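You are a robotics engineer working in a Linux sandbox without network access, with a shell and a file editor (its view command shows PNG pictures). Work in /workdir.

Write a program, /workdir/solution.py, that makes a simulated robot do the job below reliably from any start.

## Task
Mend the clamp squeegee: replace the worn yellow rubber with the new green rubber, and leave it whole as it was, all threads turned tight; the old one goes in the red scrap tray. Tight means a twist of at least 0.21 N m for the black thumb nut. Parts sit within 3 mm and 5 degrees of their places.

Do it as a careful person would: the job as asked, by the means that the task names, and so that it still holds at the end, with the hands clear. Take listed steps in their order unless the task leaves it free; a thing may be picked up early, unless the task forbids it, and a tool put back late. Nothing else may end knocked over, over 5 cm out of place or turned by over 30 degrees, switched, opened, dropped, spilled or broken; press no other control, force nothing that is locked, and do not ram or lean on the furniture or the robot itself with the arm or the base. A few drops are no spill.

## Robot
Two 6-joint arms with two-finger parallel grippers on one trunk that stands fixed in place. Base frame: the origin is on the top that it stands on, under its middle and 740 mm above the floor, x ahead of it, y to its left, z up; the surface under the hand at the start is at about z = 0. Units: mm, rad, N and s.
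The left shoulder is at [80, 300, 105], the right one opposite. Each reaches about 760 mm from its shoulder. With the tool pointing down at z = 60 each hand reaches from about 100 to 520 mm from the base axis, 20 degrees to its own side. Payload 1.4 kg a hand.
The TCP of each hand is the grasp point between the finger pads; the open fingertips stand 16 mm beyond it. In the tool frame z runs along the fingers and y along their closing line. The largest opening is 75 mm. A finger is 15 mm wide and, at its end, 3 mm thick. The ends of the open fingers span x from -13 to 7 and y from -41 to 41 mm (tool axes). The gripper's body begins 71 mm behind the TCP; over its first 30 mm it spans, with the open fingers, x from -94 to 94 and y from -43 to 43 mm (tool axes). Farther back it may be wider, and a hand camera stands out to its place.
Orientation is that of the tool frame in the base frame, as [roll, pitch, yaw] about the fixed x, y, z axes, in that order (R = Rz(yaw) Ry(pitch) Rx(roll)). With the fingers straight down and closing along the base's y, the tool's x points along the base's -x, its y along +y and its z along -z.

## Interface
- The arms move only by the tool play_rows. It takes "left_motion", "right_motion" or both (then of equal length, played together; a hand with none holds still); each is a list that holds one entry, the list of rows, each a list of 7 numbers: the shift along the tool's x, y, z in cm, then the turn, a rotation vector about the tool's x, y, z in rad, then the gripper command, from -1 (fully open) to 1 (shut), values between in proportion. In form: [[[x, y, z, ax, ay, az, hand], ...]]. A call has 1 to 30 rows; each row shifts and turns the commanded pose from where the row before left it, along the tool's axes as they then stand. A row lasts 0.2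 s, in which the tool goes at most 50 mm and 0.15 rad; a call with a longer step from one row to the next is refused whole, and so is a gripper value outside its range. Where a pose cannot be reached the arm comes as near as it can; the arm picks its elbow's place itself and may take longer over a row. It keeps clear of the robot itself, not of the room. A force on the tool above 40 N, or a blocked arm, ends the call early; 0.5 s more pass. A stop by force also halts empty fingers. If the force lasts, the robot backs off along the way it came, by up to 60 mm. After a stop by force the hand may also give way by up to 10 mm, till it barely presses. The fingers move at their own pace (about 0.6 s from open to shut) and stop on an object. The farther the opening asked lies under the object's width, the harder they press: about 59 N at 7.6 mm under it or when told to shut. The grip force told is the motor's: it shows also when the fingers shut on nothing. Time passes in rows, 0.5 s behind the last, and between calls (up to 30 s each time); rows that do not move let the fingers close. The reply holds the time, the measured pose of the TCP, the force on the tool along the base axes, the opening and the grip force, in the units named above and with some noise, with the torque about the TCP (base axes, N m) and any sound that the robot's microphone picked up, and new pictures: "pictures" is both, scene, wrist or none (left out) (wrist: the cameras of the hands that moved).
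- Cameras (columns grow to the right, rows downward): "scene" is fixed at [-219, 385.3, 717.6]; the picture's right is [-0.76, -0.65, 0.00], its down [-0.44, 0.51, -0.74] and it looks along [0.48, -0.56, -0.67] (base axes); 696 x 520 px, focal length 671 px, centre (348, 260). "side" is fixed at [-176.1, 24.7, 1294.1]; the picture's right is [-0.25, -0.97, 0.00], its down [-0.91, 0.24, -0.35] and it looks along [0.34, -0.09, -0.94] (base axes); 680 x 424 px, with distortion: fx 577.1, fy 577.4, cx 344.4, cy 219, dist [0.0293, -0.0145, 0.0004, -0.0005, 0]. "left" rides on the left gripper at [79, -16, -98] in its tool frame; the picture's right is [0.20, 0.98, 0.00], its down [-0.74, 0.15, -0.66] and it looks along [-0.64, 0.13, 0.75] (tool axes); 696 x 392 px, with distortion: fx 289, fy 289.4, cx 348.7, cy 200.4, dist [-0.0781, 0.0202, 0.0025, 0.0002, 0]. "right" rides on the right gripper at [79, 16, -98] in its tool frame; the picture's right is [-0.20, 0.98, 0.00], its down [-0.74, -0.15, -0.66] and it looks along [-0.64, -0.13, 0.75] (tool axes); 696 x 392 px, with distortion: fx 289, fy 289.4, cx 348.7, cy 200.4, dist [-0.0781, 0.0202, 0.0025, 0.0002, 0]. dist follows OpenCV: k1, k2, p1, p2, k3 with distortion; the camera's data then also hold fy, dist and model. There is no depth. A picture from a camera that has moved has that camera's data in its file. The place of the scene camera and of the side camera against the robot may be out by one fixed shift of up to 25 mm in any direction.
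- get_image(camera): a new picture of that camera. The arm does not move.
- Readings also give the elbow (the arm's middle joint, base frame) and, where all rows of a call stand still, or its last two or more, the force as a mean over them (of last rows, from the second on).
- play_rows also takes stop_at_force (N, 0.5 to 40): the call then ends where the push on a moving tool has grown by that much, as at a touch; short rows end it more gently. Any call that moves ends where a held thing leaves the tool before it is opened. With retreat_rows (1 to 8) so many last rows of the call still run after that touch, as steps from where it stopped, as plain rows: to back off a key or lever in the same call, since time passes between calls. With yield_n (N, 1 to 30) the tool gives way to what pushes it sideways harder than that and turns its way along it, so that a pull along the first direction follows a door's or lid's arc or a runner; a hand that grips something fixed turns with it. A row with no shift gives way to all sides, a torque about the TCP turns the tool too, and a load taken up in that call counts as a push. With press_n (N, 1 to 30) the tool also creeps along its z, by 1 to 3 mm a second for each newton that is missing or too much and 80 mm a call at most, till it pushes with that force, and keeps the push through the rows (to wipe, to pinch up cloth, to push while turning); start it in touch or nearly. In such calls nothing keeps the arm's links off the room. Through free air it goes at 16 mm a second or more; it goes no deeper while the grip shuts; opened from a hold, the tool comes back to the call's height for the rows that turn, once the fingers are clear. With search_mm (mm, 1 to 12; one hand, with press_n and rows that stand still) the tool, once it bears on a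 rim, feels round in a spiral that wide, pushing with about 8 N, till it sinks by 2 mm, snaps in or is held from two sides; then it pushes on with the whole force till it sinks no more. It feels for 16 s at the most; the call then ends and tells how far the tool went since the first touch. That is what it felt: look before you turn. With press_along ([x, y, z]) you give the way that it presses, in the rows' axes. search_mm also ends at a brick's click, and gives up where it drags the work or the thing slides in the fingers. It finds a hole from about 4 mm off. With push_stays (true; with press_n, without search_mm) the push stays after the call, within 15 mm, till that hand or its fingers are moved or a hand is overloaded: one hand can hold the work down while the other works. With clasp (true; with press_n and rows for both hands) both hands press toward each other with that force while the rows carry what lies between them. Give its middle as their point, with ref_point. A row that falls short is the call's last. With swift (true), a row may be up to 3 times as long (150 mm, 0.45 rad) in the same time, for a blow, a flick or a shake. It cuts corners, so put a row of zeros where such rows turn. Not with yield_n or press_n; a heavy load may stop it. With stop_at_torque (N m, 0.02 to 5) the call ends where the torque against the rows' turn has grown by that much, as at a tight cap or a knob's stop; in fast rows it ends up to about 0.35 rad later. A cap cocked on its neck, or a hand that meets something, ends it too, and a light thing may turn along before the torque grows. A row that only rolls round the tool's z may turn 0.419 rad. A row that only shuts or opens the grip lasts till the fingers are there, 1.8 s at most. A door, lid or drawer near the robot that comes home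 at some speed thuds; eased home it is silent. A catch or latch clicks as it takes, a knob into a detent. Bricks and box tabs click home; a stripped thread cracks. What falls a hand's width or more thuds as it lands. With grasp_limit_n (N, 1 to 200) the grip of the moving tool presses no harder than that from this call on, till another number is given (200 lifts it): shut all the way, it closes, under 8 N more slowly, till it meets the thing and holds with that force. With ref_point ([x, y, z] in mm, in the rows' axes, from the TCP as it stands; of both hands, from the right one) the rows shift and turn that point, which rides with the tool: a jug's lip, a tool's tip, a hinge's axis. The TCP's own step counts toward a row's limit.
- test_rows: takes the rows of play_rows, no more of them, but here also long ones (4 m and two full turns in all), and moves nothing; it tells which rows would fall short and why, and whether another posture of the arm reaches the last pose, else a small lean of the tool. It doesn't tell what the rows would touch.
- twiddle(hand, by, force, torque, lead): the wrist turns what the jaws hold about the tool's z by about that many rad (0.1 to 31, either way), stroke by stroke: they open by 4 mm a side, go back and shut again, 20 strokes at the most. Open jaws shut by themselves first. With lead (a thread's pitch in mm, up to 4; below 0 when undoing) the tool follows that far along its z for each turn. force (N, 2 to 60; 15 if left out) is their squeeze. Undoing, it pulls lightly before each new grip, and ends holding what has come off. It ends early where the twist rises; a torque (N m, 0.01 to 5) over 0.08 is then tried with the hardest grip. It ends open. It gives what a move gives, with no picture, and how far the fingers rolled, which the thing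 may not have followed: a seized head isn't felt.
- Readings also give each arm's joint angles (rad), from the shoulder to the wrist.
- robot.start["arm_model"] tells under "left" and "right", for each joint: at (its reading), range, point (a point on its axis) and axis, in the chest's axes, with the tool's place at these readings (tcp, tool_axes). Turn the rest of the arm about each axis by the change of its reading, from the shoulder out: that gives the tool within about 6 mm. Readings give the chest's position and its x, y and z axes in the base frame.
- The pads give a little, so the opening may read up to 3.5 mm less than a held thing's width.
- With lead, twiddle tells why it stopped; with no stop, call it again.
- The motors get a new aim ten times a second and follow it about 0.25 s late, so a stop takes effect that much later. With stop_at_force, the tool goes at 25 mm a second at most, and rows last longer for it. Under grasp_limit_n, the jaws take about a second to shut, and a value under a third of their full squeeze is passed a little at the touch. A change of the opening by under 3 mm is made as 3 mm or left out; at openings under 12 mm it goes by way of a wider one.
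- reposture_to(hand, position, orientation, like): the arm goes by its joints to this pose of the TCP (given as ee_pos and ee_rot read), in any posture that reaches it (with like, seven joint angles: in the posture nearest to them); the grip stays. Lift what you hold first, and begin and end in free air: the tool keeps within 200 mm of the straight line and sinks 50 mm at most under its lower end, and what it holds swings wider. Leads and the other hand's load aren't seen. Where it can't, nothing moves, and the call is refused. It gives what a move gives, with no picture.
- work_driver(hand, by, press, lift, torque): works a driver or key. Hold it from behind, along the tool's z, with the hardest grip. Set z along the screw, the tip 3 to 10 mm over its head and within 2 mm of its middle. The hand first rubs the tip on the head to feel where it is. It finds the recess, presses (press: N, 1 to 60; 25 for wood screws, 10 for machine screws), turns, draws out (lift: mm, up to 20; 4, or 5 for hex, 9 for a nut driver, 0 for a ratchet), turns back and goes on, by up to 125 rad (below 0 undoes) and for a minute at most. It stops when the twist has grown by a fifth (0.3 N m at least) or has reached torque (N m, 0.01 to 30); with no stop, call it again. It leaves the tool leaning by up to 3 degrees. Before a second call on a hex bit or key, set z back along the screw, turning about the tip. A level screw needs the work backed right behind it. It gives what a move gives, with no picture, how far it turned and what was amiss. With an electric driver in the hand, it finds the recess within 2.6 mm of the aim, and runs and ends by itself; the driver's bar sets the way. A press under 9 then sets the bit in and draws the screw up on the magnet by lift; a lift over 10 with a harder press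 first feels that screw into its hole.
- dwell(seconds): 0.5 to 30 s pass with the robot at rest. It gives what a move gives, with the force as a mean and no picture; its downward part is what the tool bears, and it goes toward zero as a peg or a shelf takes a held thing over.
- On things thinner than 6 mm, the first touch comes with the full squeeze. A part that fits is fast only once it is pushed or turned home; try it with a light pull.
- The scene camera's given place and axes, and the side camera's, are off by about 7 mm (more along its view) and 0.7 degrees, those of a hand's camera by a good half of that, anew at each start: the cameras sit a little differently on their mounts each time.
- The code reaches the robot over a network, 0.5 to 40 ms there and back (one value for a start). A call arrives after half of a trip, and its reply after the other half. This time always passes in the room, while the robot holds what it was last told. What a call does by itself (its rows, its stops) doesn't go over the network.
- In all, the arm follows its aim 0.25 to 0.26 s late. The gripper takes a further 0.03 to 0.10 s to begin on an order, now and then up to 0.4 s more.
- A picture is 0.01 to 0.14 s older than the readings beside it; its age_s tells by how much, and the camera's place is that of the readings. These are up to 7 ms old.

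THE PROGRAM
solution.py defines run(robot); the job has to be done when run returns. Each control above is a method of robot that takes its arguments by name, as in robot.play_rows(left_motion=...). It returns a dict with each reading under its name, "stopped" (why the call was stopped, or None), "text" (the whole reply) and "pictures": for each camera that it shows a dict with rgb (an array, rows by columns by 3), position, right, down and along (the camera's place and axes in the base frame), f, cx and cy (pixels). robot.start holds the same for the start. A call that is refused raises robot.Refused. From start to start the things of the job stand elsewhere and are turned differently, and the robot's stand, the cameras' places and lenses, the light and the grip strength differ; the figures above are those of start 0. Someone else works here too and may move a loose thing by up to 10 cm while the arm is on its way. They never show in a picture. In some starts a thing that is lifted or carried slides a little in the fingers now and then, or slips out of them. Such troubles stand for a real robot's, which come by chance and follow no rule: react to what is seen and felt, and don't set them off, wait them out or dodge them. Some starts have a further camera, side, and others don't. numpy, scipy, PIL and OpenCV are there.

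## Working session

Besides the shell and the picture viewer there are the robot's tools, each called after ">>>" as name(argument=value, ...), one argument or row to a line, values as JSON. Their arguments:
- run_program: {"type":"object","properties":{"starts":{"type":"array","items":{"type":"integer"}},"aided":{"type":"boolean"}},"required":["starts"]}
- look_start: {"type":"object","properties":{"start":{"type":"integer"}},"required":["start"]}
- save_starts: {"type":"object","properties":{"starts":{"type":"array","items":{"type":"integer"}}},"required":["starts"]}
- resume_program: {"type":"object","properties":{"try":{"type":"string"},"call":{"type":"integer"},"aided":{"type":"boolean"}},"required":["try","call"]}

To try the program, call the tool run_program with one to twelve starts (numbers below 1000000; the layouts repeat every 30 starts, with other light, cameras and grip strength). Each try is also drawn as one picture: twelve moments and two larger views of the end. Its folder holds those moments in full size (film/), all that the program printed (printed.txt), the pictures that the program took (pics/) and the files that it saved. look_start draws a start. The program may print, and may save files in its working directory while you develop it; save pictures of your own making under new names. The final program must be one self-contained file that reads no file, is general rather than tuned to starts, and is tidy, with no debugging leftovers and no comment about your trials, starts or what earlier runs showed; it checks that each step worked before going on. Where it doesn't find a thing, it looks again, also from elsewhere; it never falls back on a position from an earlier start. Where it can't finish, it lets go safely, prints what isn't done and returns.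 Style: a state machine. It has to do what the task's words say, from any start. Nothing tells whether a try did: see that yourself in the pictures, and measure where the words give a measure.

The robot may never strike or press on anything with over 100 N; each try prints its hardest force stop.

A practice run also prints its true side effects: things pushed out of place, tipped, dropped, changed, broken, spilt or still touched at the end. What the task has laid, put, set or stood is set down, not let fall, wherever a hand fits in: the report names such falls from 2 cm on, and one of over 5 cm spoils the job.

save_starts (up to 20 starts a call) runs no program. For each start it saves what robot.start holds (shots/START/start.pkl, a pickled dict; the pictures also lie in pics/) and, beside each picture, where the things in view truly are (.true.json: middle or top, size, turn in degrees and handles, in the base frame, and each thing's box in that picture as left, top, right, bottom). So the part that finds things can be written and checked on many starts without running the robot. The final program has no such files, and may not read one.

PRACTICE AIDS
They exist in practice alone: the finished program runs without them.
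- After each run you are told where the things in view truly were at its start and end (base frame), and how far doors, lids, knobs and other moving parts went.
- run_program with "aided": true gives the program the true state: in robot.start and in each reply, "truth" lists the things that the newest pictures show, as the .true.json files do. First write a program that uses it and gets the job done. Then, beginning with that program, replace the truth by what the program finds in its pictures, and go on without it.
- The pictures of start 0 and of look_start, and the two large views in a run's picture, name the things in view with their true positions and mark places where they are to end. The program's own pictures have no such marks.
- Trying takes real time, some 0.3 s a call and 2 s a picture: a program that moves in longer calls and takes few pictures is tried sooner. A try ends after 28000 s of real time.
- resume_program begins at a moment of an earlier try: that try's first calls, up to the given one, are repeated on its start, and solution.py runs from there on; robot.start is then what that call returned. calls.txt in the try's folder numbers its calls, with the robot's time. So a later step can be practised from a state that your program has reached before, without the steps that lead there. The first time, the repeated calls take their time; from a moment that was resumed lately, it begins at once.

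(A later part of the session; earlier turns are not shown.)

```bash
cd /workdir && sed -n 1010,1500p solution.py
```

```text
        cv2.circle(best, (int(column), int(row)), int(18 / cell), -1, -1)
    return found


def footprint(points, margin):
    hull = cv2.convexHull(np.float32(points[:, :2]))
    return cv2.convexHull(np.float32(hull + circle(0, 0, 0, margin)[::3, :2]).reshape(-1, 2))


class Scene:
    """The things on the board, and where they are thought to be."""

    def __init__(self):
        self.board, self.handle, self.tray, self.bar = Board(), Handle(), Tray(), Bar()
        self.old = Rubber('worn rubber', at(z=PLATE_TOP), 'yellow')
        self.new = Rubber('new rubber', at(-20, 335, PLATE_TOP, np.pi / 2), 'green')
        self.nuts = [Nut('right nut', STUDS[0]), Nut('left nut', STUDS[1])]
        self.things = [self.board, self.handle, self.tray, self.old, self.new, self.bar, *self.nuts]

    def on_studs(self, part):
        holes = apply(inv(self.handle.pose) @ part.place(), part.holes)
        near = np.hypot(holes[:, 0], abs(holes[:, 1]) - STUDS[1]) < 4.5
        return bool(near.all() and holes[:, 2].max() < STUD_TOP - 0.5)

    def riders(self):
        """The parts that go wherever the handle goes."""
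        return [part for part in self.things if isinstance(part, Part) and not part.holder and self.on_studs(part)]

    def jostle(self):
        """Allow for the squeegee's play between its cleats after it was touched."""
        self.handle.unsettle(1.2, 0, 0, 0.6)
        for part in self.riders():
            part.unsettle(0.25, 0, 0, 0.15)

    def floor(self, part, points, margin):
        """The height of the highest thing but `part` within `margin` of the points, as seen from above."""
        outline = footprint(points, margin)
        bodies = [apply(thing.place(), shape.vertices) for thing in self.things if thing is not part
                  for shape in thing.shapes if not shape.hollow]
        return max([0.0] + [body[:, 2].max() for body in bodies
                            if cv2.intersectConvexConvex(outline, cv2.convexHull(np.float32(body[:, :2])))[0] > 0])

    def room(self, part, points):
        return np.min([thing.distance(points) for thing in self.things if thing is not part], axis=0)

    def find_edges(self, view, thing, poses, window):
        """A thing's visible outline points, and the edges that the picture has near them."""
        pieces = [Edges(np.zeros((0, 3)), np.zeros((0, 2)), np.zeros((0, 2)), [], [], [], np.zeros(0, str))]
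        for shape in thing.showing(inv(poses[thing])[:3, 3], (inv(poses[thing]) @ poses[self.board])[:3, 2]):
            points, pixels, normals = shape.outline(view, poses[thing])
            if not len(points):
                continue
            shown = view.sees(pixels[None])[0]
            for other, pose in poses.items():
                eye, targets = inv(pose)[:3, 3], apply(inv(pose) @ poses[thing], points)
                if other is thing and shape.solid and shape.inner == 'any':   # no edge shows against more of the same
                    targets = 2 * targets - eye
                for cover in other.shapes:
                    if cover.solid and cover is not shape and not (shape.hollow and other is thing):
                        shown &= ~cover.covers(eye, targets, -0.4 if other is thing else 0.6)
            if shown.any():
                points, pixels, normals = points[shown], pixels[shown], normals[shown]
                offsets, quality, contrast = view.find_edges(pixels, normals, shape.inner, shape.outer, window)
                weights = quality * (quality > 0.2) / shape.noise ** 2
                pieces.append(Edges(points, pixels + offsets[:, None] * normals, normals, weights, contrast,
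                                    [shape.noise] * len(points), [shape.kind] * len(points)))
        return Edges(*map(np.concatenate, zip(*pieces)))


def misfit(view, edges, pose):
    """By how many pixels the points miss their edges, and how that varies with a twist in the camera's axes."""
    seen = apply(pose, edges.points)
    miss, *nudged = [((view.project(seen + nudge) - edges.pixels) * edges.normals).sum(1)
                     for nudge in (0, *1e-3 * np.eye(3))]
    pull = (np.array(nudged) - miss).T * 1e3
    return miss, np.c_[pull, np.cross(seen, pull)]


class Fit:
    """The `change` of some unknowns that lays outlines best on edges; `root` is a root of their covariance."""

    def __init__(self, root, windows):
        state = np.zeros(len(root))
        for window in windows:
            self.edges = self.measure(root @ state, window)
            trust = 0.15 * np.concatenate([edges.weights for edges in self.edges])
            for tolerance in (window / 2, window / 4, window / 5):
                miss, slopes = map(np.concatenate, zip(*self.linearise(root @ state)))
                slopes = slopes @ root
                weighted = slopes.T * trust / (1 + (miss / max(tolerance, 0.7)) ** 2) ** 2
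                information = weighted @ slopes + np.eye(len(root))
                state = state - np.linalg.solve(information, weighted @ miss + state)
        self.change, self.doubt, self.strain = root @ state, root @ np.linalg.solve(information, root.T), state @ state
        self.fitting = [(abs(miss) < 0.5 + 1.5 * edges.noise) & (edges.weights > 0)
                        for edges, (miss, _) in zip(self.edges, self.linearise(self.change))]

    def measure(self, change, window):
        """The edges near each outline."""
        raise NotImplementedError

    def linearise(self, change):
        """For each outline, by how many pixels its points miss their edges and how that varies with `change`."""
        raise NotImplementedError


class Update(Fit):
    """The arm's errors and all things' poses, fitted to one picture of its hand camera."""

    def __init__(self, scene, arm, view, windows):
        self.scene, self.arm, self.view, self.riders = scene, arm, view, scene.riders()
        self.blocks = {thing: slice(10 + 6 * k, 16 + 6 * k) for k, thing in enumerate(scene.things)}
        doubts = [arm.grown_doubt(), *(thing.doubt for thing in scene.things)]
        super().__init__(block_diag(*map(np.linalg.cholesky, doubts)), windows)
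        self.matches = {thing: thing.judge(edges.points, edges.kinds, fitting) if len(fitting) >= ENOUGH_POINTS else 0.0
                        for thing, edges, fitting in zip(scene.things, self.edges, self.fitting)}
        self.missed = [thing for thing, fitting in zip(scene.things, self.fitting)
                       if len(fitting) >= 2 * ENOUGH_POINTS and fitting.mean() < 0.3]
        self.merit = sum(map(sum, self.fitting)) - self.strain

    @classmethod
    def best(cls, scene, arm, view):
        return max((cls(scene, arm, view, windows) for windows in (NARROW, WIDE)), key=lambda fit: fit.merit)

    def camera(self, change):
        return self.arm.tool(self.arm.errors + change[:10]) @ self.arm.mount

    def poses(self, change):
        poses = {thing: thing.pose @ from_twist(change[block]) for thing, block in self.blocks.items()}
        shift = poses[self.scene.handle] @ inv(self.scene.handle.pose)
        return {thing: shift @ pose if thing in self.riders else pose for thing, pose in poses.items()}

    def in_camera(self, change):
        camera = self.camera(change)
        return {thing: inv(self.arm.mount if thing.holder else camera) @ pose
                for thing, pose in self.poses(change).items()}

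    def measure(self, change, window):
        poses = self.in_camera(change)
        return [self.scene.find_edges(self.view, thing, poses, window) for thing in self.scene.things]

    def linearise(self, change):
        camera, poses = self.camera(change), self.in_camera(change)
        motion = np.array([to_twist(inv(camera) @ self.camera(change[:10] + nudge)) for nudge in 1e-5 * np.eye(10)]) * 1e5
        for thing, edges in zip(self.scene.things, self.edges):
            miss, slope = misfit(self.view, edges, poses[thing])
            slopes = np.zeros((len(miss), len(change)))
            for body in (thing, self.scene.handle) if thing in self.riders else (thing,):
                slopes[:, self.blocks[body]] = slope @ adjoint(poses[body])
            if not thing.holder:
                slopes[:, :10] = -slope @ motion.T
            yield miss, slopes

    def accept(self):
        for thing, match in self.matches.items():
            thing.match, thing.lost = match, match <= FAIR and (thing.lost or thing in self.missed)
        seen = [thing for thing in self.scene.things if thing.seen]
        if any(not thing.holder for thing in seen):
            self.arm.errors, self.arm.doubt = self.arm.errors + self.change[:10], self.doubt[:10, :10]
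            self.arm.sighted_at = self.arm.joints
        if any(thing in self.riders for thing in seen):
            seen.append(self.scene.handle)
        for thing, block in self.blocks.items():
            if thing in seen:
                thing.doubt = self.doubt[block, block]
            else:
                self.change[block] = 0
        for thing, pose in self.poses(self.change).items():
            thing.pose = from_twist(to_twist(pose))


class Trial(Fit):
    """One thing's pose, fitted from a guess to `sights`: pictures with the poses of their cameras."""

    def __init__(self, scene, sights, thing, guess, deviations, windows=WIDE):
        self.scene, self.sights, self.thing, self.guess, self.deviations = scene, sights, thing, guess, deviations
        super().__init__(np.linalg.cholesky(spread(guess, *deviations)), windows)
        self.place = guess @ from_twist(self.change)
        self.matches = [thing.judge(edges.points, edges.kinds, fitting)
                        for edges, fitting in zip(self.edges, self.fitting) if len(fitting) >= ENOUGH_POINTS]
        self.match = np.mean(self.matches or [0])
        odds = 0.87 if slant_of(self.place) > 0.2 else 1
        if isinstance(thing, Part):   # it cannot be sunk into the squeegee or the board, however well it fits there
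            body = apply(self.place, np.vstack(np.linspace(thing.corners, thing.corners * [1, -1, 1], 5)))
            strips = [part for part in scene.riders() if isinstance(thing, Nut) and isinstance(part, Strip)]
            self.match *= ramp(min(other.distance(body) for other in (scene.handle, *strips)), -9, -3.5)
            odds *= ramp(body[:, 2] - BOARD_TOP * over_board(body, 0), -16, -2).min()
        clearness = [edges.contrast @ fitting / (len(fitting) + ENOUGH_POINTS)
                     for edges, fitting in zip(self.edges, self.fitting)]
        self.merit = np.mean(clearness) * (self.match + 0.1) ** 2 * odds

    def edges_at(self, place, window):
        scene, thing = self.scene, self.thing
        places = {other: place if other is thing else other.place() for other in scene.things}
        return [scene.find_edges(view, thing, {other: inv(camera) @ pose for other, pose in places.items()}, window)
                for view, camera in self.sights]

    def measure(self, change, window):
        return self.edges_at(self.guess @ from_twist(change), window)

    def linearise(self, change):
        for (view, camera), edges in zip(self.sights, self.edges):
            pose = inv(camera) @ self.guess @ from_twist(change)
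            miss, slope = misfit(view, edges, pose)
            yield miss, slope @ adjoint(pose)

    def nudged(self):
        """The trial anew, after a shift by a few millimetres to where most of the outline lies on edges."""
        guess = max((at(x, y) @ self.place for x, y in product(np.linspace(-6, 6, 9), repeat=2)),
                    key=lambda place: sum(edges.contrast.sum() for edges in self.edges_at(place, 2)))
        return Trial(self.scene, self.sights, self.thing, guess, self.deviations, NARROW[1:])

    def accept(self):
        thing = self.thing
        thing.pose = from_twist(to_twist(inv(thing.holder.tool()) @ self.place if thing.holder else self.place))
        thing.doubt, thing.match, thing.lost = self.doubt, self.match, False


def best_first(trials):
    """The trials, best first, with the most promising also tried nudged."""
    ranked = sorted(trials, key=lambda trial: -trial.merit)
    if ranked[0].match < 0.9:
        ranked += [trial.nudged() for trial in ranked[:6]]
    return sorted(ranked, key=lambda trial: -trial.merit)


def leading_places(trials):
    places = [trial.place for trial in trials[:30]]
    return [place for k, place in enumerate(places) if not count_near(place, places[:k])][:10]


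class Search:
    """The hunt for a thing, in every posture and all over the board, through one picture after the other."""

    def __init__(self, scene, thing):
        self.scene, self.thing = scene, thing
        self.sights, self.leads, self.best = [], [thing.pose], None

    def guesses(self):
        """Poses in which it would rest under the patches that look like it in the latest picture."""
        thing, is_nut = self.thing, isinstance(self.thing, Nut)
        yaws = [0] if is_nut else np.arctan2(-thing.pose[0, 1], thing.pose[1, 1]) + np.arange(-90, 90, 3) * DEG
        tried = [(nut.place() @ nut.middle, 20) for nut in self.scene.nuts if is_nut and nut is not thing and not nut.lost]
        for height, mark in product((BOARD_TOP, BAR_TOP), thing.marks):
            sights = [(view, at(z=-height) @ camera) for view, camera in self.sights[-1:]]
            for place in spot(sights, [mark], SEARCH_AREA, yaws, 3.0, count=4):
                if all(norm((place - other)[:2, 3]) > radius for other, radius in tried):
                    tried.append((place, 5))
                    floor = self.scene.floor(thing, apply(place, np.array(mark[1]) * 0.4), 1)
                    floor = min(floor, STUD_TOP - 3) if isinstance(thing, Part) else BOARD_TOP
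                    for posture in thing.postures:
                        yield thing.resting(place @ posture, *(place @ thing.middle)[:2, 3], floor)

    def fit(self, sights, guesses):
        thing = self.thing
        return best_first(Trial(self.scene, sights, thing, thing.face_up(guess), thing.leeway(guess)) for guess in guesses)

    def add(self, view, camera):
        """Take in one more picture; returns the trial that fits the last three best."""
        view.hide_beyond(camera, SEARCH_AREA)
        self.sights.append((view, camera))
        trials = self.fit(self.sights[-1:], [*self.leads, *self.guesses()])
        if len(self.sights) > 1:
            trials = self.fit(self.sights[-3:], self.leads + leading_places(trials))
        self.leads, self.best = leading_places(trials), trials[0]
        return self.best

    def is_over(self):
        """Two pictures have to agree; the longer it takes, the poorer a match will do."""
        return len(self.best.matches) > 1 and self.best.match > max(0.55, 0.78 - 0.02 * len(self.sights))


# ---------------------------------------------------------------- looking, picking up, setting down

GAPE = 16.0           # how much wider than a part the fingers open
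GAPES = (GAPE, 7.0)   # the second is for a tight spot
CLEAR_HEIGHT = 80.0   # at this height the fingertips pass over everything on the board
BACK = at(z=-22)      # from where the hand goes straight in to grip
OUTLOOKS = {'right': [at(-45, 0, 125, 0.5), at(-70, -190, 130, 0.0), at(-110, 60, 135, 1.0), at(-120, -60, 140, 1.6)],
            'left': [at(-75, 210, 125, -1.1), at(-60, 240, 125, -0.2), at(-40, 310, 120, -1.2)]}


def above(arm, place, turns, most_lean):
    """Outlooks over a place, with the wrist turned by so much; a far place is looked at aslant."""
    pivot = at(np.clip(place[0, 3], -110, -20), place[1, 3], -40, arm.bearing(place))
    lean = np.clip((norm(arm.way_to(pivot)) - 420) / 330, 0, most_lean)
    outlooks = [pivot @ leaned(-lean) @ at(z=165, yaw=turn) for turn in turns]
    return [outlook for outlook in outlooks if arm.reaches(outlook @ DOWN, 8 * DEG)]


class Bench(Scene):
    """The two arms at the board, with the skills that all steps share."""

    def __init__(self, robot):
        super().__init__()
        self.robot = robot
        self.arms = self.right, self.left = Arm(robot, 'right'), Arm(robot, 'left')
        self.blocked = []    # places where a part would not come to rest
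        self.misgrips = []   # tool poses at which a part could not be gripped

    # ------------------------------------------------------------ the empty hand

    def use(self, arm):
        """Have the other arm out of the way."""
        self.withdraw(self.left if arm is self.right else self.right)

    def nearest_first(self, thing):
        return sorted(self.arms, key=lambda arm: norm(arm.way_to(thing.pose)))

    def withdraw(self, arm):
        if arm.is_out():
            self.travel(arm, arm.tool(joints=arm.rest))

    def travel(self, arm, goal, **options):
        """Bring the empty hand over a place, above everything on the board and round the leaflet behind it."""
        start, end = raised(arm.aim(), CLEAR_HEIGHT), raised(goal, CLEAR_HEIGHT)
        way_up = [start] * 2 if arm.aim()[2, 3] < CLEAR_HEIGHT - 4 else []
        detour = [at(BOARD_SIZE[1] - pose[0, 3]) @ pose for pose in (start, end) if pose[0, 3] > BOARD_SIZE[1]]
        arm.move(*way_up, *detour, end, **options)

    # ------------------------------------------------------------ looking

    def look(self, arm):
        """Bring the arm's and the things' places up to date from the hand camera."""
        view = arm.view()
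        for thing in self.things:
            if thing.holder:
                thing.unsettle(0.7, 0.7, 1, 0.5)
            elif thing.seen:
                thing.unsettle(0.15, 0, 0, 0.08)
        Update.best(self, arm, view).accept()
        return view

    def find_board(self, arm):
        """Tie an arm to the board: roughly by the colours, then closely by the outlines."""
        marks = [(material, apply(thing.pose, face)) for thing in (self.board, self.handle, self.tray, self.old, self.new)
                 for material, face in thing.marks]
        for number, outlook in enumerate(OUTLOOKS[arm.side][:3] * 2):
            views = [View(picture) for camera, picture in self.robot.start['pictures'].items()
                     if number % 2 or camera in ('left', 'right')]
            rough = spot([(view, view.told_pose) for view in views], marks, (100, 550, -400, 400),
                         np.arange(-90, 91, 3) * DEG, 6.0)
            if not rough:
                continue
            arm.assume_board(rough[0])
            self.travel(arm, outlook @ DOWN, opening=FULL_OPENING, look=True)
            arm.calibrate_colours()
            if arm.calibrate_mount() < 0.4:
                continue
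            view = arm.view()
            for shift in spot([(view, arm.camera())], marks, (-70, 70, -70, 70), np.arange(-10, 11) * DEG, 3.0):
                arm.assume_board(rough[0] @ shift)
            fit = Update(self, arm, view, WIDEST)
            matches = [fit.matches[thing] for thing in (self.board, self.handle, self.old)]
            if min(matches) > FAIR and np.mean(matches) > 0.6:
                return fit.accept()
        raise Setback(f'the {arm.side} hand does not see the squeegee on its board')

    def outlooks(self, search):
        """Arms and places to look from, the nearest first, with closer looks at whatever turns up."""
        last = search.thing.pose
        for arm, lean in zip(self.nearest_first(search.thing), (0.55, 0)):
            outlooks = above(arm, last, [0], lean) + OUTLOOKS[arm.side]
            for outlook in sorted(outlooks, key=lambda pose: norm((pose - last)[:3, 3])):
                yield arm, outlook
                if search.best.match > 0.55:
                    yield from product([arm], above(arm, search.best.place, (0.7, -0.7), lean))

    def find(self, thing):
        search = Search(self, thing)
        for arm, outlook in self.outlooks(search):
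            self.use(arm)
            self.travel(arm, outlook @ DOWN, opening=FULL_OPENING, look=True)
            view = self.look(arm)
            if thing.match > GOOD:
                return
            search.add(view, arm.camera())
            if search.is_over():
                return search.best.accept()
        thing.lost = True

    def make_sure_of(self, thing):
        self.find(thing)
        if thing.lost:
            raise Setback('is nowhere to be seen', thing)

    def track(self, arm, thing):
        """Take a look with an eye on one thing; tells whether it shows about where it was."""
        if arm.load and not arm.grips():
            raise Setback('is not in the fingers', arm.load)
        (self.handle if thing in self.riders() else thing).unsettle(0.8, 0, 0, 0.4)
        sights = [(self.look(arm), arm.camera())]
        leeway = (3, 3, 5, 2) if thing.holder else (3, 0.3, 0.2, 3)

        def refit(*guesses):
            return best_first(Trial(self, sights, thing, guess, leeway) for guess in guesses)[0]

        if thing in self.nuts and thing.match < SURE and not self.on_studs(thing):
            same, other = refit(thing.place()), refit(thing.flipped())
            if other.match > max(SURE, same.match + 0.1) and other.merit > 1.5 * same.merit:
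                other.accept()
                raise Setback(f'the {thing.name} is the other way up')
        if thing.match < GOOD:
            best = refit(*arm.tool() @ thing.slides()) if thing.holder else refit(thing.pose)
            if best.match > max(0.6, thing.match + 0.1):
                best.accept()
        return thing.seen

    def watch(self, arm, thing):
        """Insist on seeing a thing, but make do with a poor sight of it where that was a false alarm before."""
        if not self.track(arm, thing) and (thing.lost or not count_near(thing.pose, thing.alarms)):
            thing.alarms.append(thing.pose)
            raise Setback('is not where it was', thing)

    def align(self, arm, thing, goal, tolerance):
        """Move and look in turns until the tool stands at `goal()`, which follows the thing."""
        for _ in range(5):
            arm.move(goal(), step=8, settle=True, look=True)
            if (arm.tool() - goal())[2, 3] > 5 and arm.force[2] > 3:
                raise Setback('is hemmed in', thing)
            self.watch(arm, thing)
            way = (arm.tool() - goal())[:3, 3]
            miss = max(norm(way[:2]), abs(way[2]) / 2, 60 * abs(yaw_of(arm.tool() @ inv(goal()))))
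            if miss < tolerance:
                return
        if miss > tolerance + 2:
            raise Setback('cannot be lined up with', thing)

    def squeegee_rises(self, arm):
        """Whether the arm bears more than a part weighs, and its camera shows the handle off the board."""
        if arm.force[2] > -3:
            return False
        doubt = self.handle.doubt
        self.handle.unsettle(0, 3, 2.5, 0)
        fit = Update.best(self, arm, arm.view())
        self.handle.doubt = doubt
        return apply(fit.poses(fit.change)[self.handle], Strip.holes)[:, 2].max() > 3.5

    # ------------------------------------------------------------ picking up

    def clearance(self, part, grasps, gape):
        """How much room the open hand has with each of these grasps on the part as it lies."""
        points = np.array([apply(part.pose @ grasp, hand_points(part.span(grasp) + gape)) for grasp in grasps])
        return np.minimum(self.room(part, points), points[..., 2].min(1) - min(part.bottom(), BOARD_TOP))

    def pinch_more(self, part, grasps):
        """Which of these grasps would have something else between the fingertips as well."""
        ends = np.array([apply(part.pose @ grasp, fingers(np.array([0, 7, 13]), part.span(grasp))) for grasp in grasps])
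        return self.room(part, np.linspace(ends[:, 0], ends[:, 1], 41, axis=1)) < -1

    def grasp_for(self, arm, part, goal):
        """The best way for the arm to hold the part where it lies, and if possible at its goal as well."""
        costs, grasps = map(np.array, zip(*part.grasps()))
        costs += 12 * self.pinch_more(part, grasps)
        for gape in GAPES:
            costs += np.maximum(0, 1.5 - self.clearance(part, grasps, gape))
        for k, tool in enumerate(part.pose @ grasps):
            costs[k] += 0.1 * abs(arm.heading(tool) - arm.bearing(tool)) + 3 * count_near(tool, self.misgrips)
        if part is self.old and not arm.is_handy(goal):
            costs += [50 * min(arm.shortfall(tool), 0.25) for tool in goal @ grasps]

        def is_within_reach(grasp):
            return arm.reaches(part.pose @ grasp) and arm.reaches(raised(part.pose @ grasp @ BACK, CLEAR_HEIGHT), 0.3)

        within_reach = islice(filter(is_within_reach, grasps[np.argsort(costs)]), 4)
        return max(within_reach, key=lambda grasp: isinstance(part, Nut) or arm.reaches(goal @ grasp), default=None)

    def is_trapped(self, part):
        """Whether it lies down in the handle's groove, and the fingers have failed to get round it there."""
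        x, y, z = apply(inv(self.handle.pose) @ part.pose, part.corners).T
        failures = sum(part.distance(tool[None, :3, 3]) < 15 for tool in self.misgrips)
        return failures > 1 and abs(x - GROOVE).max() < 28 and abs(y.mean()) < 100 and z.min() < RUBBER_TOP - 2

    def shove(self, part):
        """Push a part along the groove with the shut fingers, until it stands out at an end where there is room."""
        arm, handle = self.right, self.handle
        ys = apply(inv(handle.pose) @ part.pose, part.corners)[:, 1]

        def in_groove(y):
            return handle.pose @ at(GROOVE, y, PLATE_TOP + 20, self.bar.facing * np.pi / 2) @ at(-4) @ DOWN

        for goal in (-130, -100, 130, -70):
            way, shift = np.sign(goal), goal - ys.mean()
            rear, front = np.array([ys.min(), ys.max()])[::way]
            start, end = rear - 25 * way, rear + shift - 10 * way
            beyond = apply(handle.pose, rectangle(GROOVE - 18, GROOVE + 18, 115 * way, front + shift, 0))
            if (way * shift > 20 and abs(start) < 145 and self.floor(part, beyond, 5) < PLATE_TOP
                    and all(arm.reaches(in_groove(y), 8 * DEG) for y in (start, end))):
                self.use(arm)
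                self.travel(arm, in_groove(start) @ BACK, opening=0, look=True)
                self.watch(arm, handle)
                self.align(arm, handle, lambda: in_groove(start), 1.5)
```

```bash
cd /workdir && sed -n 1500,2003p solution.py
```

```text
                self.align(arm, handle, lambda: in_groove(start), 1.5)
                arm.move(in_groove(end), step=5, free=False, stop_at_force=25)
                arm.move(in_groove(end - 8 * way), raised(in_groove(end - 8 * way), CLEAR_HEIGHT), step=8)
                self.jostle()
                part.pose = handle.pose @ at(y=shift) @ inv(handle.pose) @ part.pose
                raise Setback('had to be pushed out of the groove', part)

    def pick(self, arm, part, grasp):
        """Grip a part where it lies, with the fingers opened no wider than there is room for."""
        if part.lost:
            raise Setback('is nowhere to be seen', part)
        if self.is_trapped(part):
            self.shove(part)
        gape = max(GAPES, key=lambda gape: min(1, *self.clearance(part, [grasp], gape)) + gape / 9)
        self.misgrips.append(part.pose @ grasp)
        self.use(arm)
        self.travel(arm, part.pose @ grasp @ BACK, opening=part.span(grasp) + gape, look=True)
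        self.watch(arm, part)
        self.align(arm, part, lambda: part.pose @ grasp @ BACK, 2.5)
        self.align(arm, part, lambda: part.pose @ grasp, 1.3)
        arm.grip(0, look=True, grasp_limit_n=part.squeeze)
        if part in self.nuts and arm.width > part.span(grasp) + 1.8:
            raise Setback('is not alone in the fingers', part)
        self.take(arm, part)
        self.watch(arm, part)
        self.misgrips.pop()

    def fetch(self, part, goal):
        """Pick a part up with an arm that can bring it to the goal."""
        for arm in self.nearest_first(part):
            grasp = self.grasp_for(arm, part, goal)
            if grasp is not None:
                self.pick(arm, part, grasp)
                return arm
        raise Setback('is out of reach', part)

    def take(self, arm, part):
        part.pose, part.holder, arm.load = inv(arm.tool()) @ part.pose, arm, part
        part.unsettle(1, 0.5, 1, 1)
        part.conform(arm.width)
        arm.unsure += 10
        self.jostle()

    def lift(self, arm, height):
        """Draw the held part straight up until all of it is above that height."""
        part, start = arm.load, arm.aim()
        for _ in range(4):
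            if part.bottom() >= height:
                return arm.resync()
            arm.move(at(z=height - part.bottom() + 5) @ raised(arm.aim(), arm.tool()[2, 3]), step=3, free=False, look=True)
            self.track(arm, part)
            if height > STUD_TOP and self.squeegee_rises(arm):
                arm.move(start, step=3, free=False)
                raise Setback('takes the handle along', part)
        raise Setback('does not come up', part)

    # ------------------------------------------------------------ setting down

    def carry(self, arm, goal):
        """Carry the held part to above its goal, never higher than what lies beneath calls for."""
        part = arm.load
        self.lift(arm, self.floor(part, apply(part.place(), part.corners), 8) + 3)
        tools = [arm.aim(), *arm.between(arm.aim(), goal @ inv(part.pose), 10, 0.08)]
        bodies = [apply(tool @ part.pose, part.corners) for tool in tools]
        least = STUD_TOP if max(tilt_of(tool @ DOWN) for tool in tools) > 0.25 else RUBBER_TOP - 4
        floors = ndimage.maximum_filter1d([max(least, self.floor(part, body, 8)) for body in bodies], 3)
        heights = (floors - 10 * abs(np.subtract.outer(*[np.arange(len(floors))] * 2))).max(axis=1) + 9
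        arm.move(*[at(z=height - body[:, 2].min()) @ tool for height, body, tool in zip(heights, bodies, tools)], look=True)
        self.track(arm, part)

    def set_down(self, arm, goal):
        """Lower the held part until it rests at its goal, and let go."""
        part = arm.load
        overhang, body = arm.overhang(goal), apply(goal, part.corners)
        tool = at(z=overhang) @ goal @ inv(part.pose)
        arm.move(at(z=7) @ tool, step=6, free=False)
        for press in (3, 7):
            arm.move(at(z=-press) @ tool, step=2.5, free=False, look=True)
            self.track(arm, part)
            if (apply(part.place(), part.corners) - body)[:, 2].mean() < overhang + 2.5:
                return self.release(arm, body[:, 2].min())
        self.blocked.append(goal)
        raise Setback('does not come to rest', part)

    def unload(self, arm):
        part = arm.load
        part.pose, part.holder, arm.load = part.place(), None, None
        part.doubt, part.lost = part.spread(1.5, 0, 0, 1), True
        part.conform(np.inf)
        arm.unsure += 10
        self.jostle()
        return part

    def release(self, arm, height):
        """Open, rise, and see how the part has come to lie on a floor of that height."""
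        part = self.unload(arm)
        part.pose = at(*part.pose[:2, 3], height, yaw_of(part.pose))
        part.doubt = part.spread(1.5, 0, 0, 1)
        if self.on_studs(part):
            part.pose, part.doubt = self.handle.pose @ at(0, part.stud, height), part.spread(0.4, 0, 0, 0.3)
        arm.grip(arm.width + GAPE)
        if abs(arm.aim()[2, 1]) > 0.2:   # the part leans on the lower finger, which has to slide out
            arm.move(arm.aim() @ at(z=-35), step=3)
        self.travel(arm, at(*arm.aim()[:3, 3], arm.heading(arm.aim())) @ DOWN, step=10, look=True)
        self.look(arm)
        if part.match < GOOD:
            self.make_sure_of(part)

    def is_free(self, part, place, margin):
        """Whether the part has that much room on the board round a place where it has not failed to rest."""
        body = apply(place, part.corners)
        return (over_board(body, 8).all() and all(norm((place - other)[:2, 3]) > 40 for other in self.blocked)
                and self.floor(part, body, margin) < BOARD_TOP + 1)

    def free_place(self, arm):
        """Where to lay the load aside: near its parking, and so that the right hand can take it again."""
        part, hand = arm.load, hand_points(arm.width + GAPE)
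        is_nut = isinstance(part, Nut)
        shifts = product(range(-120, 181, 15), range(-330, 331, 15), [0] if is_nut else range(-150, 181, 30))
        for (margin, ready), (x, y, turn) in product(((18, True), (8, True), (8, False)), sorted(shifts, key=norm)):
            place = at(x, y) @ part.parking @ at(yaw=turn * DEG)
            if not (self.right.is_handy(place) and self.is_free(part, place, margin)):
                continue
            if ready and part is self.new and not self.right.reaches(place @ part.grasp):
                continue
            for goal in part.set_on(place):
                if arm.reaches_with_load(goal) and self.room(part, apply(goal @ inv(part.pose), hand)) > 5:
                    return goal
        raise Setback(f'there is no room for the {part.name}')

    def park(self, part):
        """Lay a part on a free place of the board, minding what has been moved there meanwhile."""
        arm = part.holder or self.fetch(part, part.parking)
        for _ in range(3):
            goal = self.free_place(arm)
            self.carry(arm, goal)
            for thing in self.things:
                if thing.lost and isinstance(thing, Part) and not thing.holder:
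                    trial = Search(self, thing).add(arm.view(), arm.camera())
                    if trial.match > GOOD:
                        trial.accept()
            if self.is_free(part, goal, 4):
                break
        self.set_down(arm, goal)
        self.blocked.clear()


# ---------------------------------------------------------------- the job

LEAD = 1 / (2 * np.pi)   # how far the studs' thread moves a nut per radian
HALF_STROKE = 1.65       # the wrist turns a nut from this far on one side of its middle to the other
NUT_OPENING = 40.0
TRAY_LEAN = 10 * DEG     # by how much the worn rubber may be askew when it is laid in a tray that is hard to reach
TWIST_WANTED, TWIST_ENOUGH = 0.35, 0.27   # N m; both leave a margin over the 0.21 asked for
FEELERS = [(0, 0), (0, -2), (0, 2), (1.7, -1), (-1.7, 1), (1.7, 1), (-1.7, -1), (0, -4), (0, 4)]   # round a stud
MOST_SETBACKS = 12       # in any one state


class State(Enum):
    SURVEY = 'find the squeegee'
    UNDO_RIGHT_NUT = 'take off the right nut'
    UNDO_LEFT_NUT = 'take off the left nut'
    REMOVE_BAR = 'lift off the clamp bar'
    SCRAP_OLD = 'lay the worn rubber in the scrap tray'
    FIT_NEW = 'put the new rubber on the studs'
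    FIT_BAR = 'put the clamp bar back'
    START_RIGHT_NUT = 'start the right nut'
    START_LEFT_NUT = 'start the left nut'
    TIGHTEN_LEFT_NUT = 'tighten the left nut'
    TIGHTEN_RIGHT_NUT = 'tighten the right nut'
    INSPECT = 'check the mended squeegee'
    DONE = 'done'
    RECOVER = 'empty the hands'
    GIVE_UP = 'let go and report'
    FAILED = 'failed'


STEPS = list(State)[:list(State).index(State.DONE) + 1]


class Job(Bench):
    """The state machine. Each step starts from where the things are, so it can be tried again."""

    def __init__(self, robot):
        super().__init__(robot)
        self.state = self.interrupted = State.SURVEY
        self.setbacks = dict.fromkeys(State, 0)

    def step(self):
        right_nut, left_nut = self.nuts
        action, *arguments = {
            State.SURVEY: (self.survey,),
            State.UNDO_RIGHT_NUT: (self.remove_nut, right_nut),
            State.UNDO_LEFT_NUT: (self.remove_nut, left_nut),
            State.REMOVE_BAR: (self.clear_away, self.bar),
            State.SCRAP_OLD: (self.scrap_old,),
            State.FIT_NEW: (self.fit_strip, self.new, PLATE_TOP),
            State.FIT_BAR: (self.fit_strip, self.bar, RUBBER_TOP),
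            State.START_RIGHT_NUT: (self.start_nut, right_nut),
            State.START_LEFT_NUT: (self.start_nut, left_nut),
            State.TIGHTEN_LEFT_NUT: (self.tighten_nut, left_nut),
            State.TIGHTEN_RIGHT_NUT: (self.tighten_nut, right_nut),
            State.INSPECT: (self.inspect,),
            State.RECOVER: (self.recover,),
            State.GIVE_UP: (self.give_up,)}[self.state]
        try:
            if self.state in STEPS:
                self.interrupted = self.state
                self.find_lost_things()
            self.state = action(*arguments) or STEPS[STEPS.index(self.state) + 1]
        except (Setback, self.robot.Refused) as setback:
            print(f'Setback ({self.state.value}): {setback}')
            if getattr(setback, 'thing', None):
                setback.thing.lost = True
            self.setbacks[self.interrupted] += 1
            self.state = State.RECOVER if self.setbacks[self.interrupted] <= MOST_SETBACKS else State.GIVE_UP

    # ------------------------------------------------------------ setbacks

    def find_lost_things(self):
        for thing in self.things:
            if thing.lost and thing is not self.board and self.state is not State.SURVEY:
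                self.find(thing)

    def open_and_rise(self, arm):
        """Let go where the hand is, after lowering its load onto whatever lies beneath."""
        part = arm.load
        if part:
            gap = part.bottom() - self.floor(part, apply(part.place(), part.corners), 1)
            if arm.grips() and gap > 0:
                arm.move(at(z=-gap) @ arm.tool(), step=4, free=False)
            self.unload(arm)
        if arm.width < NUT_OPENING - 2 or arm.opening == 0:
            arm.grip(max(NUT_OPENING, arm.width + GAPE))
        if arm.width < arm.opening - 3:   # spread in a gap, the fingers would lift its walls
            arm.grip(max(0, arm.width - 8))
        self.jostle()
        for _ in range(3):
            arm.unsure += 100
            arm.move(raised(arm.tool(), CLEAR_HEIGHT), step=8, settle=True)
            if arm.tool()[2, 3] > CLEAR_HEIGHT - 6:
                return
        raise Setback(f'the {arm.side} hand does not come free')

    def empty_hand(self, arm):
        if arm.load and arm.grips() and not self.on_studs(arm.load):
            with suppress(Setback):
                return self.park(arm.load)
        if arm.is_out():
            self.open_and_rise(arm)

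    def recover(self):
        for arm in self.arms:
            self.empty_hand(arm)
        return self.interrupted

    def give_up(self):
        for arm, action in product(self.arms, (self.empty_hand, self.open_and_rise, self.withdraw)):
            try:
                action(arm)
            except (Setback, self.robot.Refused) as setback:
                print(f'Setback ({self.state.value}): {setback}')
        print('Not done: ' + '; '.join(state.value for state in STEPS[STEPS.index(self.interrupted):-1]))
        return State.FAILED

    # ------------------------------------------------------------ turning nuts

    def over_nut(self, nut, turn):
        return at(*nut.pose[:3, 3], self.right.bearing(nut.pose) + turn) @ nut.grasp

    def reach_nut(self, nut):
        """Bring the open fingers round a nut on its stud."""
        arm = self.right
        self.use(arm)
        self.travel(arm, self.over_nut(nut, 0), opening=NUT_OPENING + 4, look=True)
        nut.unsettle(0.3, 1, 0, 0)
        self.watch(arm, nut)
        self.align(arm, nut, lambda: self.over_nut(nut, 0), 1.1)

    def grip_nut(self, nut, turn, look):
        """Open, wind the wrist back to that turn and grip the nut anew."""
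        arm = self.right
        arm.grip(NUT_OPENING)
        arm.move(*[self.over_nut(nut, share * turn) for share in (0, 0.5, 1)], turn=0.36, swift=True, free=False, look=look)
        if look:
            self.jostle()
            nut.unsettle(0, 0.5, 0, 0)
            self.watch(arm, nut)
        off = (arm.tool() - self.over_nut(nut, turn))[:3, 3]
        if (norm(off) if look else -off[2]) > 2.2:   # any lower, and the fingers might grip the bar
            self.align(arm, nut, lambda: self.over_nut(nut, turn), 1.1)
        arm.grip(0, grasp_limit_n=nut.squeeze)
        if abs(arm.width - nut.span(nut.grasp)) > 3:
            raise Setback('is not in the fingers', nut)

    def turn_nut(self, nut, angle, rate, **options):
        """Turn the gripped nut about its axis, following the thread; tells why it stopped early, if so."""
        arm = self.right
        grasp = inv(nut.pose) if nut.holder else nut.grasp
        arc = [arm.aim() @ inv(grasp) @ at(z=LEAD * turn, yaw=turn) @ grasp
               for turn in np.linspace(0, angle, 2 + int(abs(angle) / rate))[1:]]
        return arm.move(*arc, turn=0.4, swift=True, free=False, rest=2, **options)

    def comes_off(self):
        """Pull at the gripped nut, too lightly to lift the squeegee; tells whether it followed alone."""
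        arm = self.right
        height = arm.tool()[2, 3]
        start = at(z=height - arm.aim()[2, 3]) @ arm.aim()
        arm.move(at(z=8) @ start, free=False, rest=2)
        if arm.tool()[2, 3] > height + 4.2:
            arm.move(at(z=12) @ start, free=False, look=True)
            if not self.squeegee_rises(arm):
                return True
        arm.move(start, step=5, free=False)
        return False

    def unscrew(self, nut):
        arm = self.right
        self.reach_nut(nut)
        for stroke in range(20):
            self.grip_nut(nut, -HALF_STROKE, look=stroke % 3 == 2)
            self.turn_nut(nut, 2 * HALF_STROKE, 0.3)
            nut.pose[2, 3] = min(nut.pose[2, 3] + LEAD * 2 * HALF_STROKE, STUD_TOP - 2)
            if nut.pose[2, 3] > BAR_TOP + 4:
                on_stud = nut.pose
                nut.pose = at(*(arm.tool() @ inv(nut.grasp))[:2, 3], on_stud[2, 3])
                self.take(arm, nut)
                if self.comes_off():
                    return
                self.unload(arm)
                nut.pose, nut.doubt = on_stud, nut.spread(0.3, 0.5, 0, 0)
        raise Setback('does not come off', nut)

    def wrench(self, nut, idle):
        """Tighten in small steps until the twist suffices or the fingers slip; returns the most felt."""
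        arm, felt, most = self.right, [0.0, 0.0], 0.0
        self.grip_nut(nut, 0.7, look=False)
        for _ in range(24):
            self.turn_nut(nut, -0.06, 0.1)
            felt.append(arm.twist - idle)
            most = max(most, np.median(felt[-3:]))
            if most >= TWIST_WANTED or norm((arm.aim() - arm.tool())[:2, 3]) > 4:
                break
        return most

    # ------------------------------------------------------------ taking apart

    def survey(self):
        for arm in (self.left, self.right):
            self.use(arm)
            self.find_board(arm)
        for strip in (self.old, self.new, self.bar):
            strip.facing = np.copysign(1, self.right.bearing(self.handle.pose))

    def clear_away(self, part):
        """Lay a part aside unless it is out of the way of the work on the handle already."""
        work = footprint(apply(self.handle.pose, rectangle(-45, 100, -110, 110, 0)), 1)
        if part.holder or cv2.intersectConvexConvex(work, footprint(apply(part.pose, part.corners), 1))[0] > 0:
            self.park(part)

    def remove_nut(self, nut):
        if self.on_studs(nut):
            self.unscrew(nut)
        if nut.holder or not nut.lost:   # one that has fallen out of sight may show once the bar is off
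            self.clear_away(nut)

    def in_tray(self, part):
        corners = apply(inv(self.tray.pose) @ part.pose, part.corners)
        return not part.lost and bool((abs(corners) < [53, 123, 20]).all())

    def scrap_old(self):
        arm, old, tray = self.right, self.old, self.tray
        self.make_sure_of(tray)
        if self.in_tray(old):
            return
        places = [old.resting(tray.pose @ at(yaw=yaw), *apply(tray.pose, (0, 0, TRAY_FLOOR))) for yaw in (0, np.pi)]
        self.pick_to_fit(old, min(places, key=lambda place: arm.shortfall(place @ old.grasp)))
        tool = min((goal @ inv(old.pose) for place in places for goal in old.set_on(place)),
                   key=lambda tool: (not arm.reaches(tool, TRAY_LEAN), arm.shortfall(tool)))
        goal = tool @ old.pose
        self.carry(arm, goal)
        if tray.lost or not arm.reaches(tool, TRAY_LEAN):
            raise Setback('is not under the hand', tray)
        self.set_down(arm, arm.attained_with_load(goal))
        if not self.in_tray(old):
            raise Setback('does not lie in the tray', old)

    # ------------------------------------------------------------ putting together

    def seated(self, part, height):
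        return not part.lost and self.on_studs(part) and apply(part.place(), part.holes)[:, 2].max() < height + 2.5

    def pick_to_fit(self, part, goal):
        """Take a part in the right hand as its goal needs it, after laying it down anew as often as needed."""
        arm = self.right
        for _ in range(5):
            if part is self.bar and np.cos(yaw_of(part.pose @ part.grasp @ DOWN) - arm.bearing(part.pose)) < -0.3:
                part.pose = part.pose @ at(yaw=np.pi)   # its ends are alike
            grasp = self.grasp_for(arm, part, goal) if arm.is_handy(part.pose) else None
            if grasp is not None and (part is self.old or part.can_be_fitted_with(grasp)):
                return self.pick(arm, part, grasp)
            self.park(part)
        raise Setback('cannot be gripped for fitting', part)

    def thread_strip(self, part):
        """Bring the held rubber or bar onto both studs, feeling round for them where it misses."""
        arm = self.right
        self.carry(arm, self.handle.pose @ at(-45, -35 * part.facing))   # from here the plate's corner shows
        self.watch(arm, self.handle)
        self.carry(arm, self.handle.pose)
        for x, y in FEELERS:
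            self.align(arm, part, lambda: self.handle.pose @ at(x, y, STUD_TOP + 5) @ inv(part.pose), 0.7)
            arm.move(self.handle.pose @ at(x, y, STUD_TOP - 7) @ inv(part.pose), step=1.5, free=False, look=True)
            self.watch(arm, part)
            if self.seated(part, STUD_TOP - 5):
                return
            self.lift(arm, STUD_TOP + 1)
        raise Setback('does not go on the studs', part)

    def fit_strip(self, part, height):
        """Thread the rubber or the bar onto the studs and lower it to its seat."""
        arm = self.right
        if self.seated(part, height):
            return
        for other in (*self.nuts, self.bar):
            if other is not part:
                self.clear_away(other)
        self.pick_to_fit(part, self.handle.pose @ at(z=height))
        if not self.on_studs(part):
            self.thread_strip(part)
        for shake in (False, True):
            arm.move(self.handle.pose @ at(z=height - 4) @ inv(part.pose), step=2, settle=shake, free=False, look=True)
            self.jostle()
            self.watch(arm, part)
            if self.seated(part, height + 2):
                self.release(arm, height)
                break
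        else:
            self.lift(arm, STUD_TOP + 2)
        if part.holder or not self.seated(part, height):
            raise Setback('does not reach its seat', part)

    def start_nut(self, nut):
        """Set a nut on its stud and turn it until the thread holds it."""
        arm = self.right

        def over(x, y, z, turn=HALF_STROKE):
            place = self.handle.pose @ at(x, nut.stud + y, z)
            return at(*place[:3, 3], arm.bearing(place) + turn + yaw_of(DOWN @ nut.pose)) @ inv(nut.pose)

        if self.on_studs(nut):
            return
        self.pick_to_fit(nut, self.handle.pose)
        for x, y in FEELERS[:7]:
            if tilt_of(DOWN @ nut.pose) > 12 * DEG:
                raise Setback('is askew in the fingers', nut)
            self.carry(arm, over(x, y, STUD_TOP, 0) @ nut.pose)
            arm.move(over(x, y, STUD_TOP + 6))
            self.align(arm, nut, lambda: over(x, y, STUD_TOP + 4), 0.8)
            arm.move(over(x, y, STUD_TOP - 6), step=1.5, free=False)
            self.turn_nut(nut, -2 * HALF_STROKE, 0.2, look=True)
            self.jostle()
            self.watch(arm, nut)
            if not self.comes_off():
                return self.release(arm, min(nut.bottom(), STUD_TOP - 2))
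        raise Setback('does not take the thread', nut)

    def tighten_nut(self, nut):
        """Run a nut down in long strokes until it bears, then turn it on slowly by the twist felt."""
        arm, idle = self.right, [0.0]
        self.start_nut(nut)
        self.reach_nut(nut)
        for stroke in range(22):
            self.grip_nut(nut, HALF_STROKE, look=stroke % 3 == 2)
            rate = 0.3 if nut.pose[2, 3] > BAR_TOP + 1.8 else 0.15
            stopped = self.turn_nut(nut, -2 * HALF_STROKE, rate, stop_at_torque=0.2)
            nut.pose = raised(at(z=-LEAD * 2 * HALF_STROKE) @ nut.pose, BAR_TOP)
            if not stopped:
                idle.append(arm.twist)
                continue
            self.open_and_rise(arm)
            self.reach_nut(nut)
            twist = self.wrench(nut, np.median(idle)) if self.seated(nut, BAR_TOP) else 0
            if twist >= TWIST_ENOUGH:
                print(f'The {nut.name} is tight at {twist:.2f} N m.')
                return self.open_and_rise(arm)
        raise Setback('does not get tight', nut)

    def inspect(self):
        for part, height in ((self.new, PLATE_TOP), (self.bar, RUBBER_TOP), *[(nut, BAR_TOP) for nut in self.nuts]):
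            self.make_sure_of(part)
            if not self.seated(part, height):
                raise Setback('is not in its place', part)
        self.make_sure_of(self.old)
        self.scrap_old()
        for arm in self.arms:
            self.withdraw(arm)
        print('The squeegee is mended.')


def run(robot):
    job = Job(robot)
    while job.state not in (State.DONE, State.FAILED):
        job.step()
```

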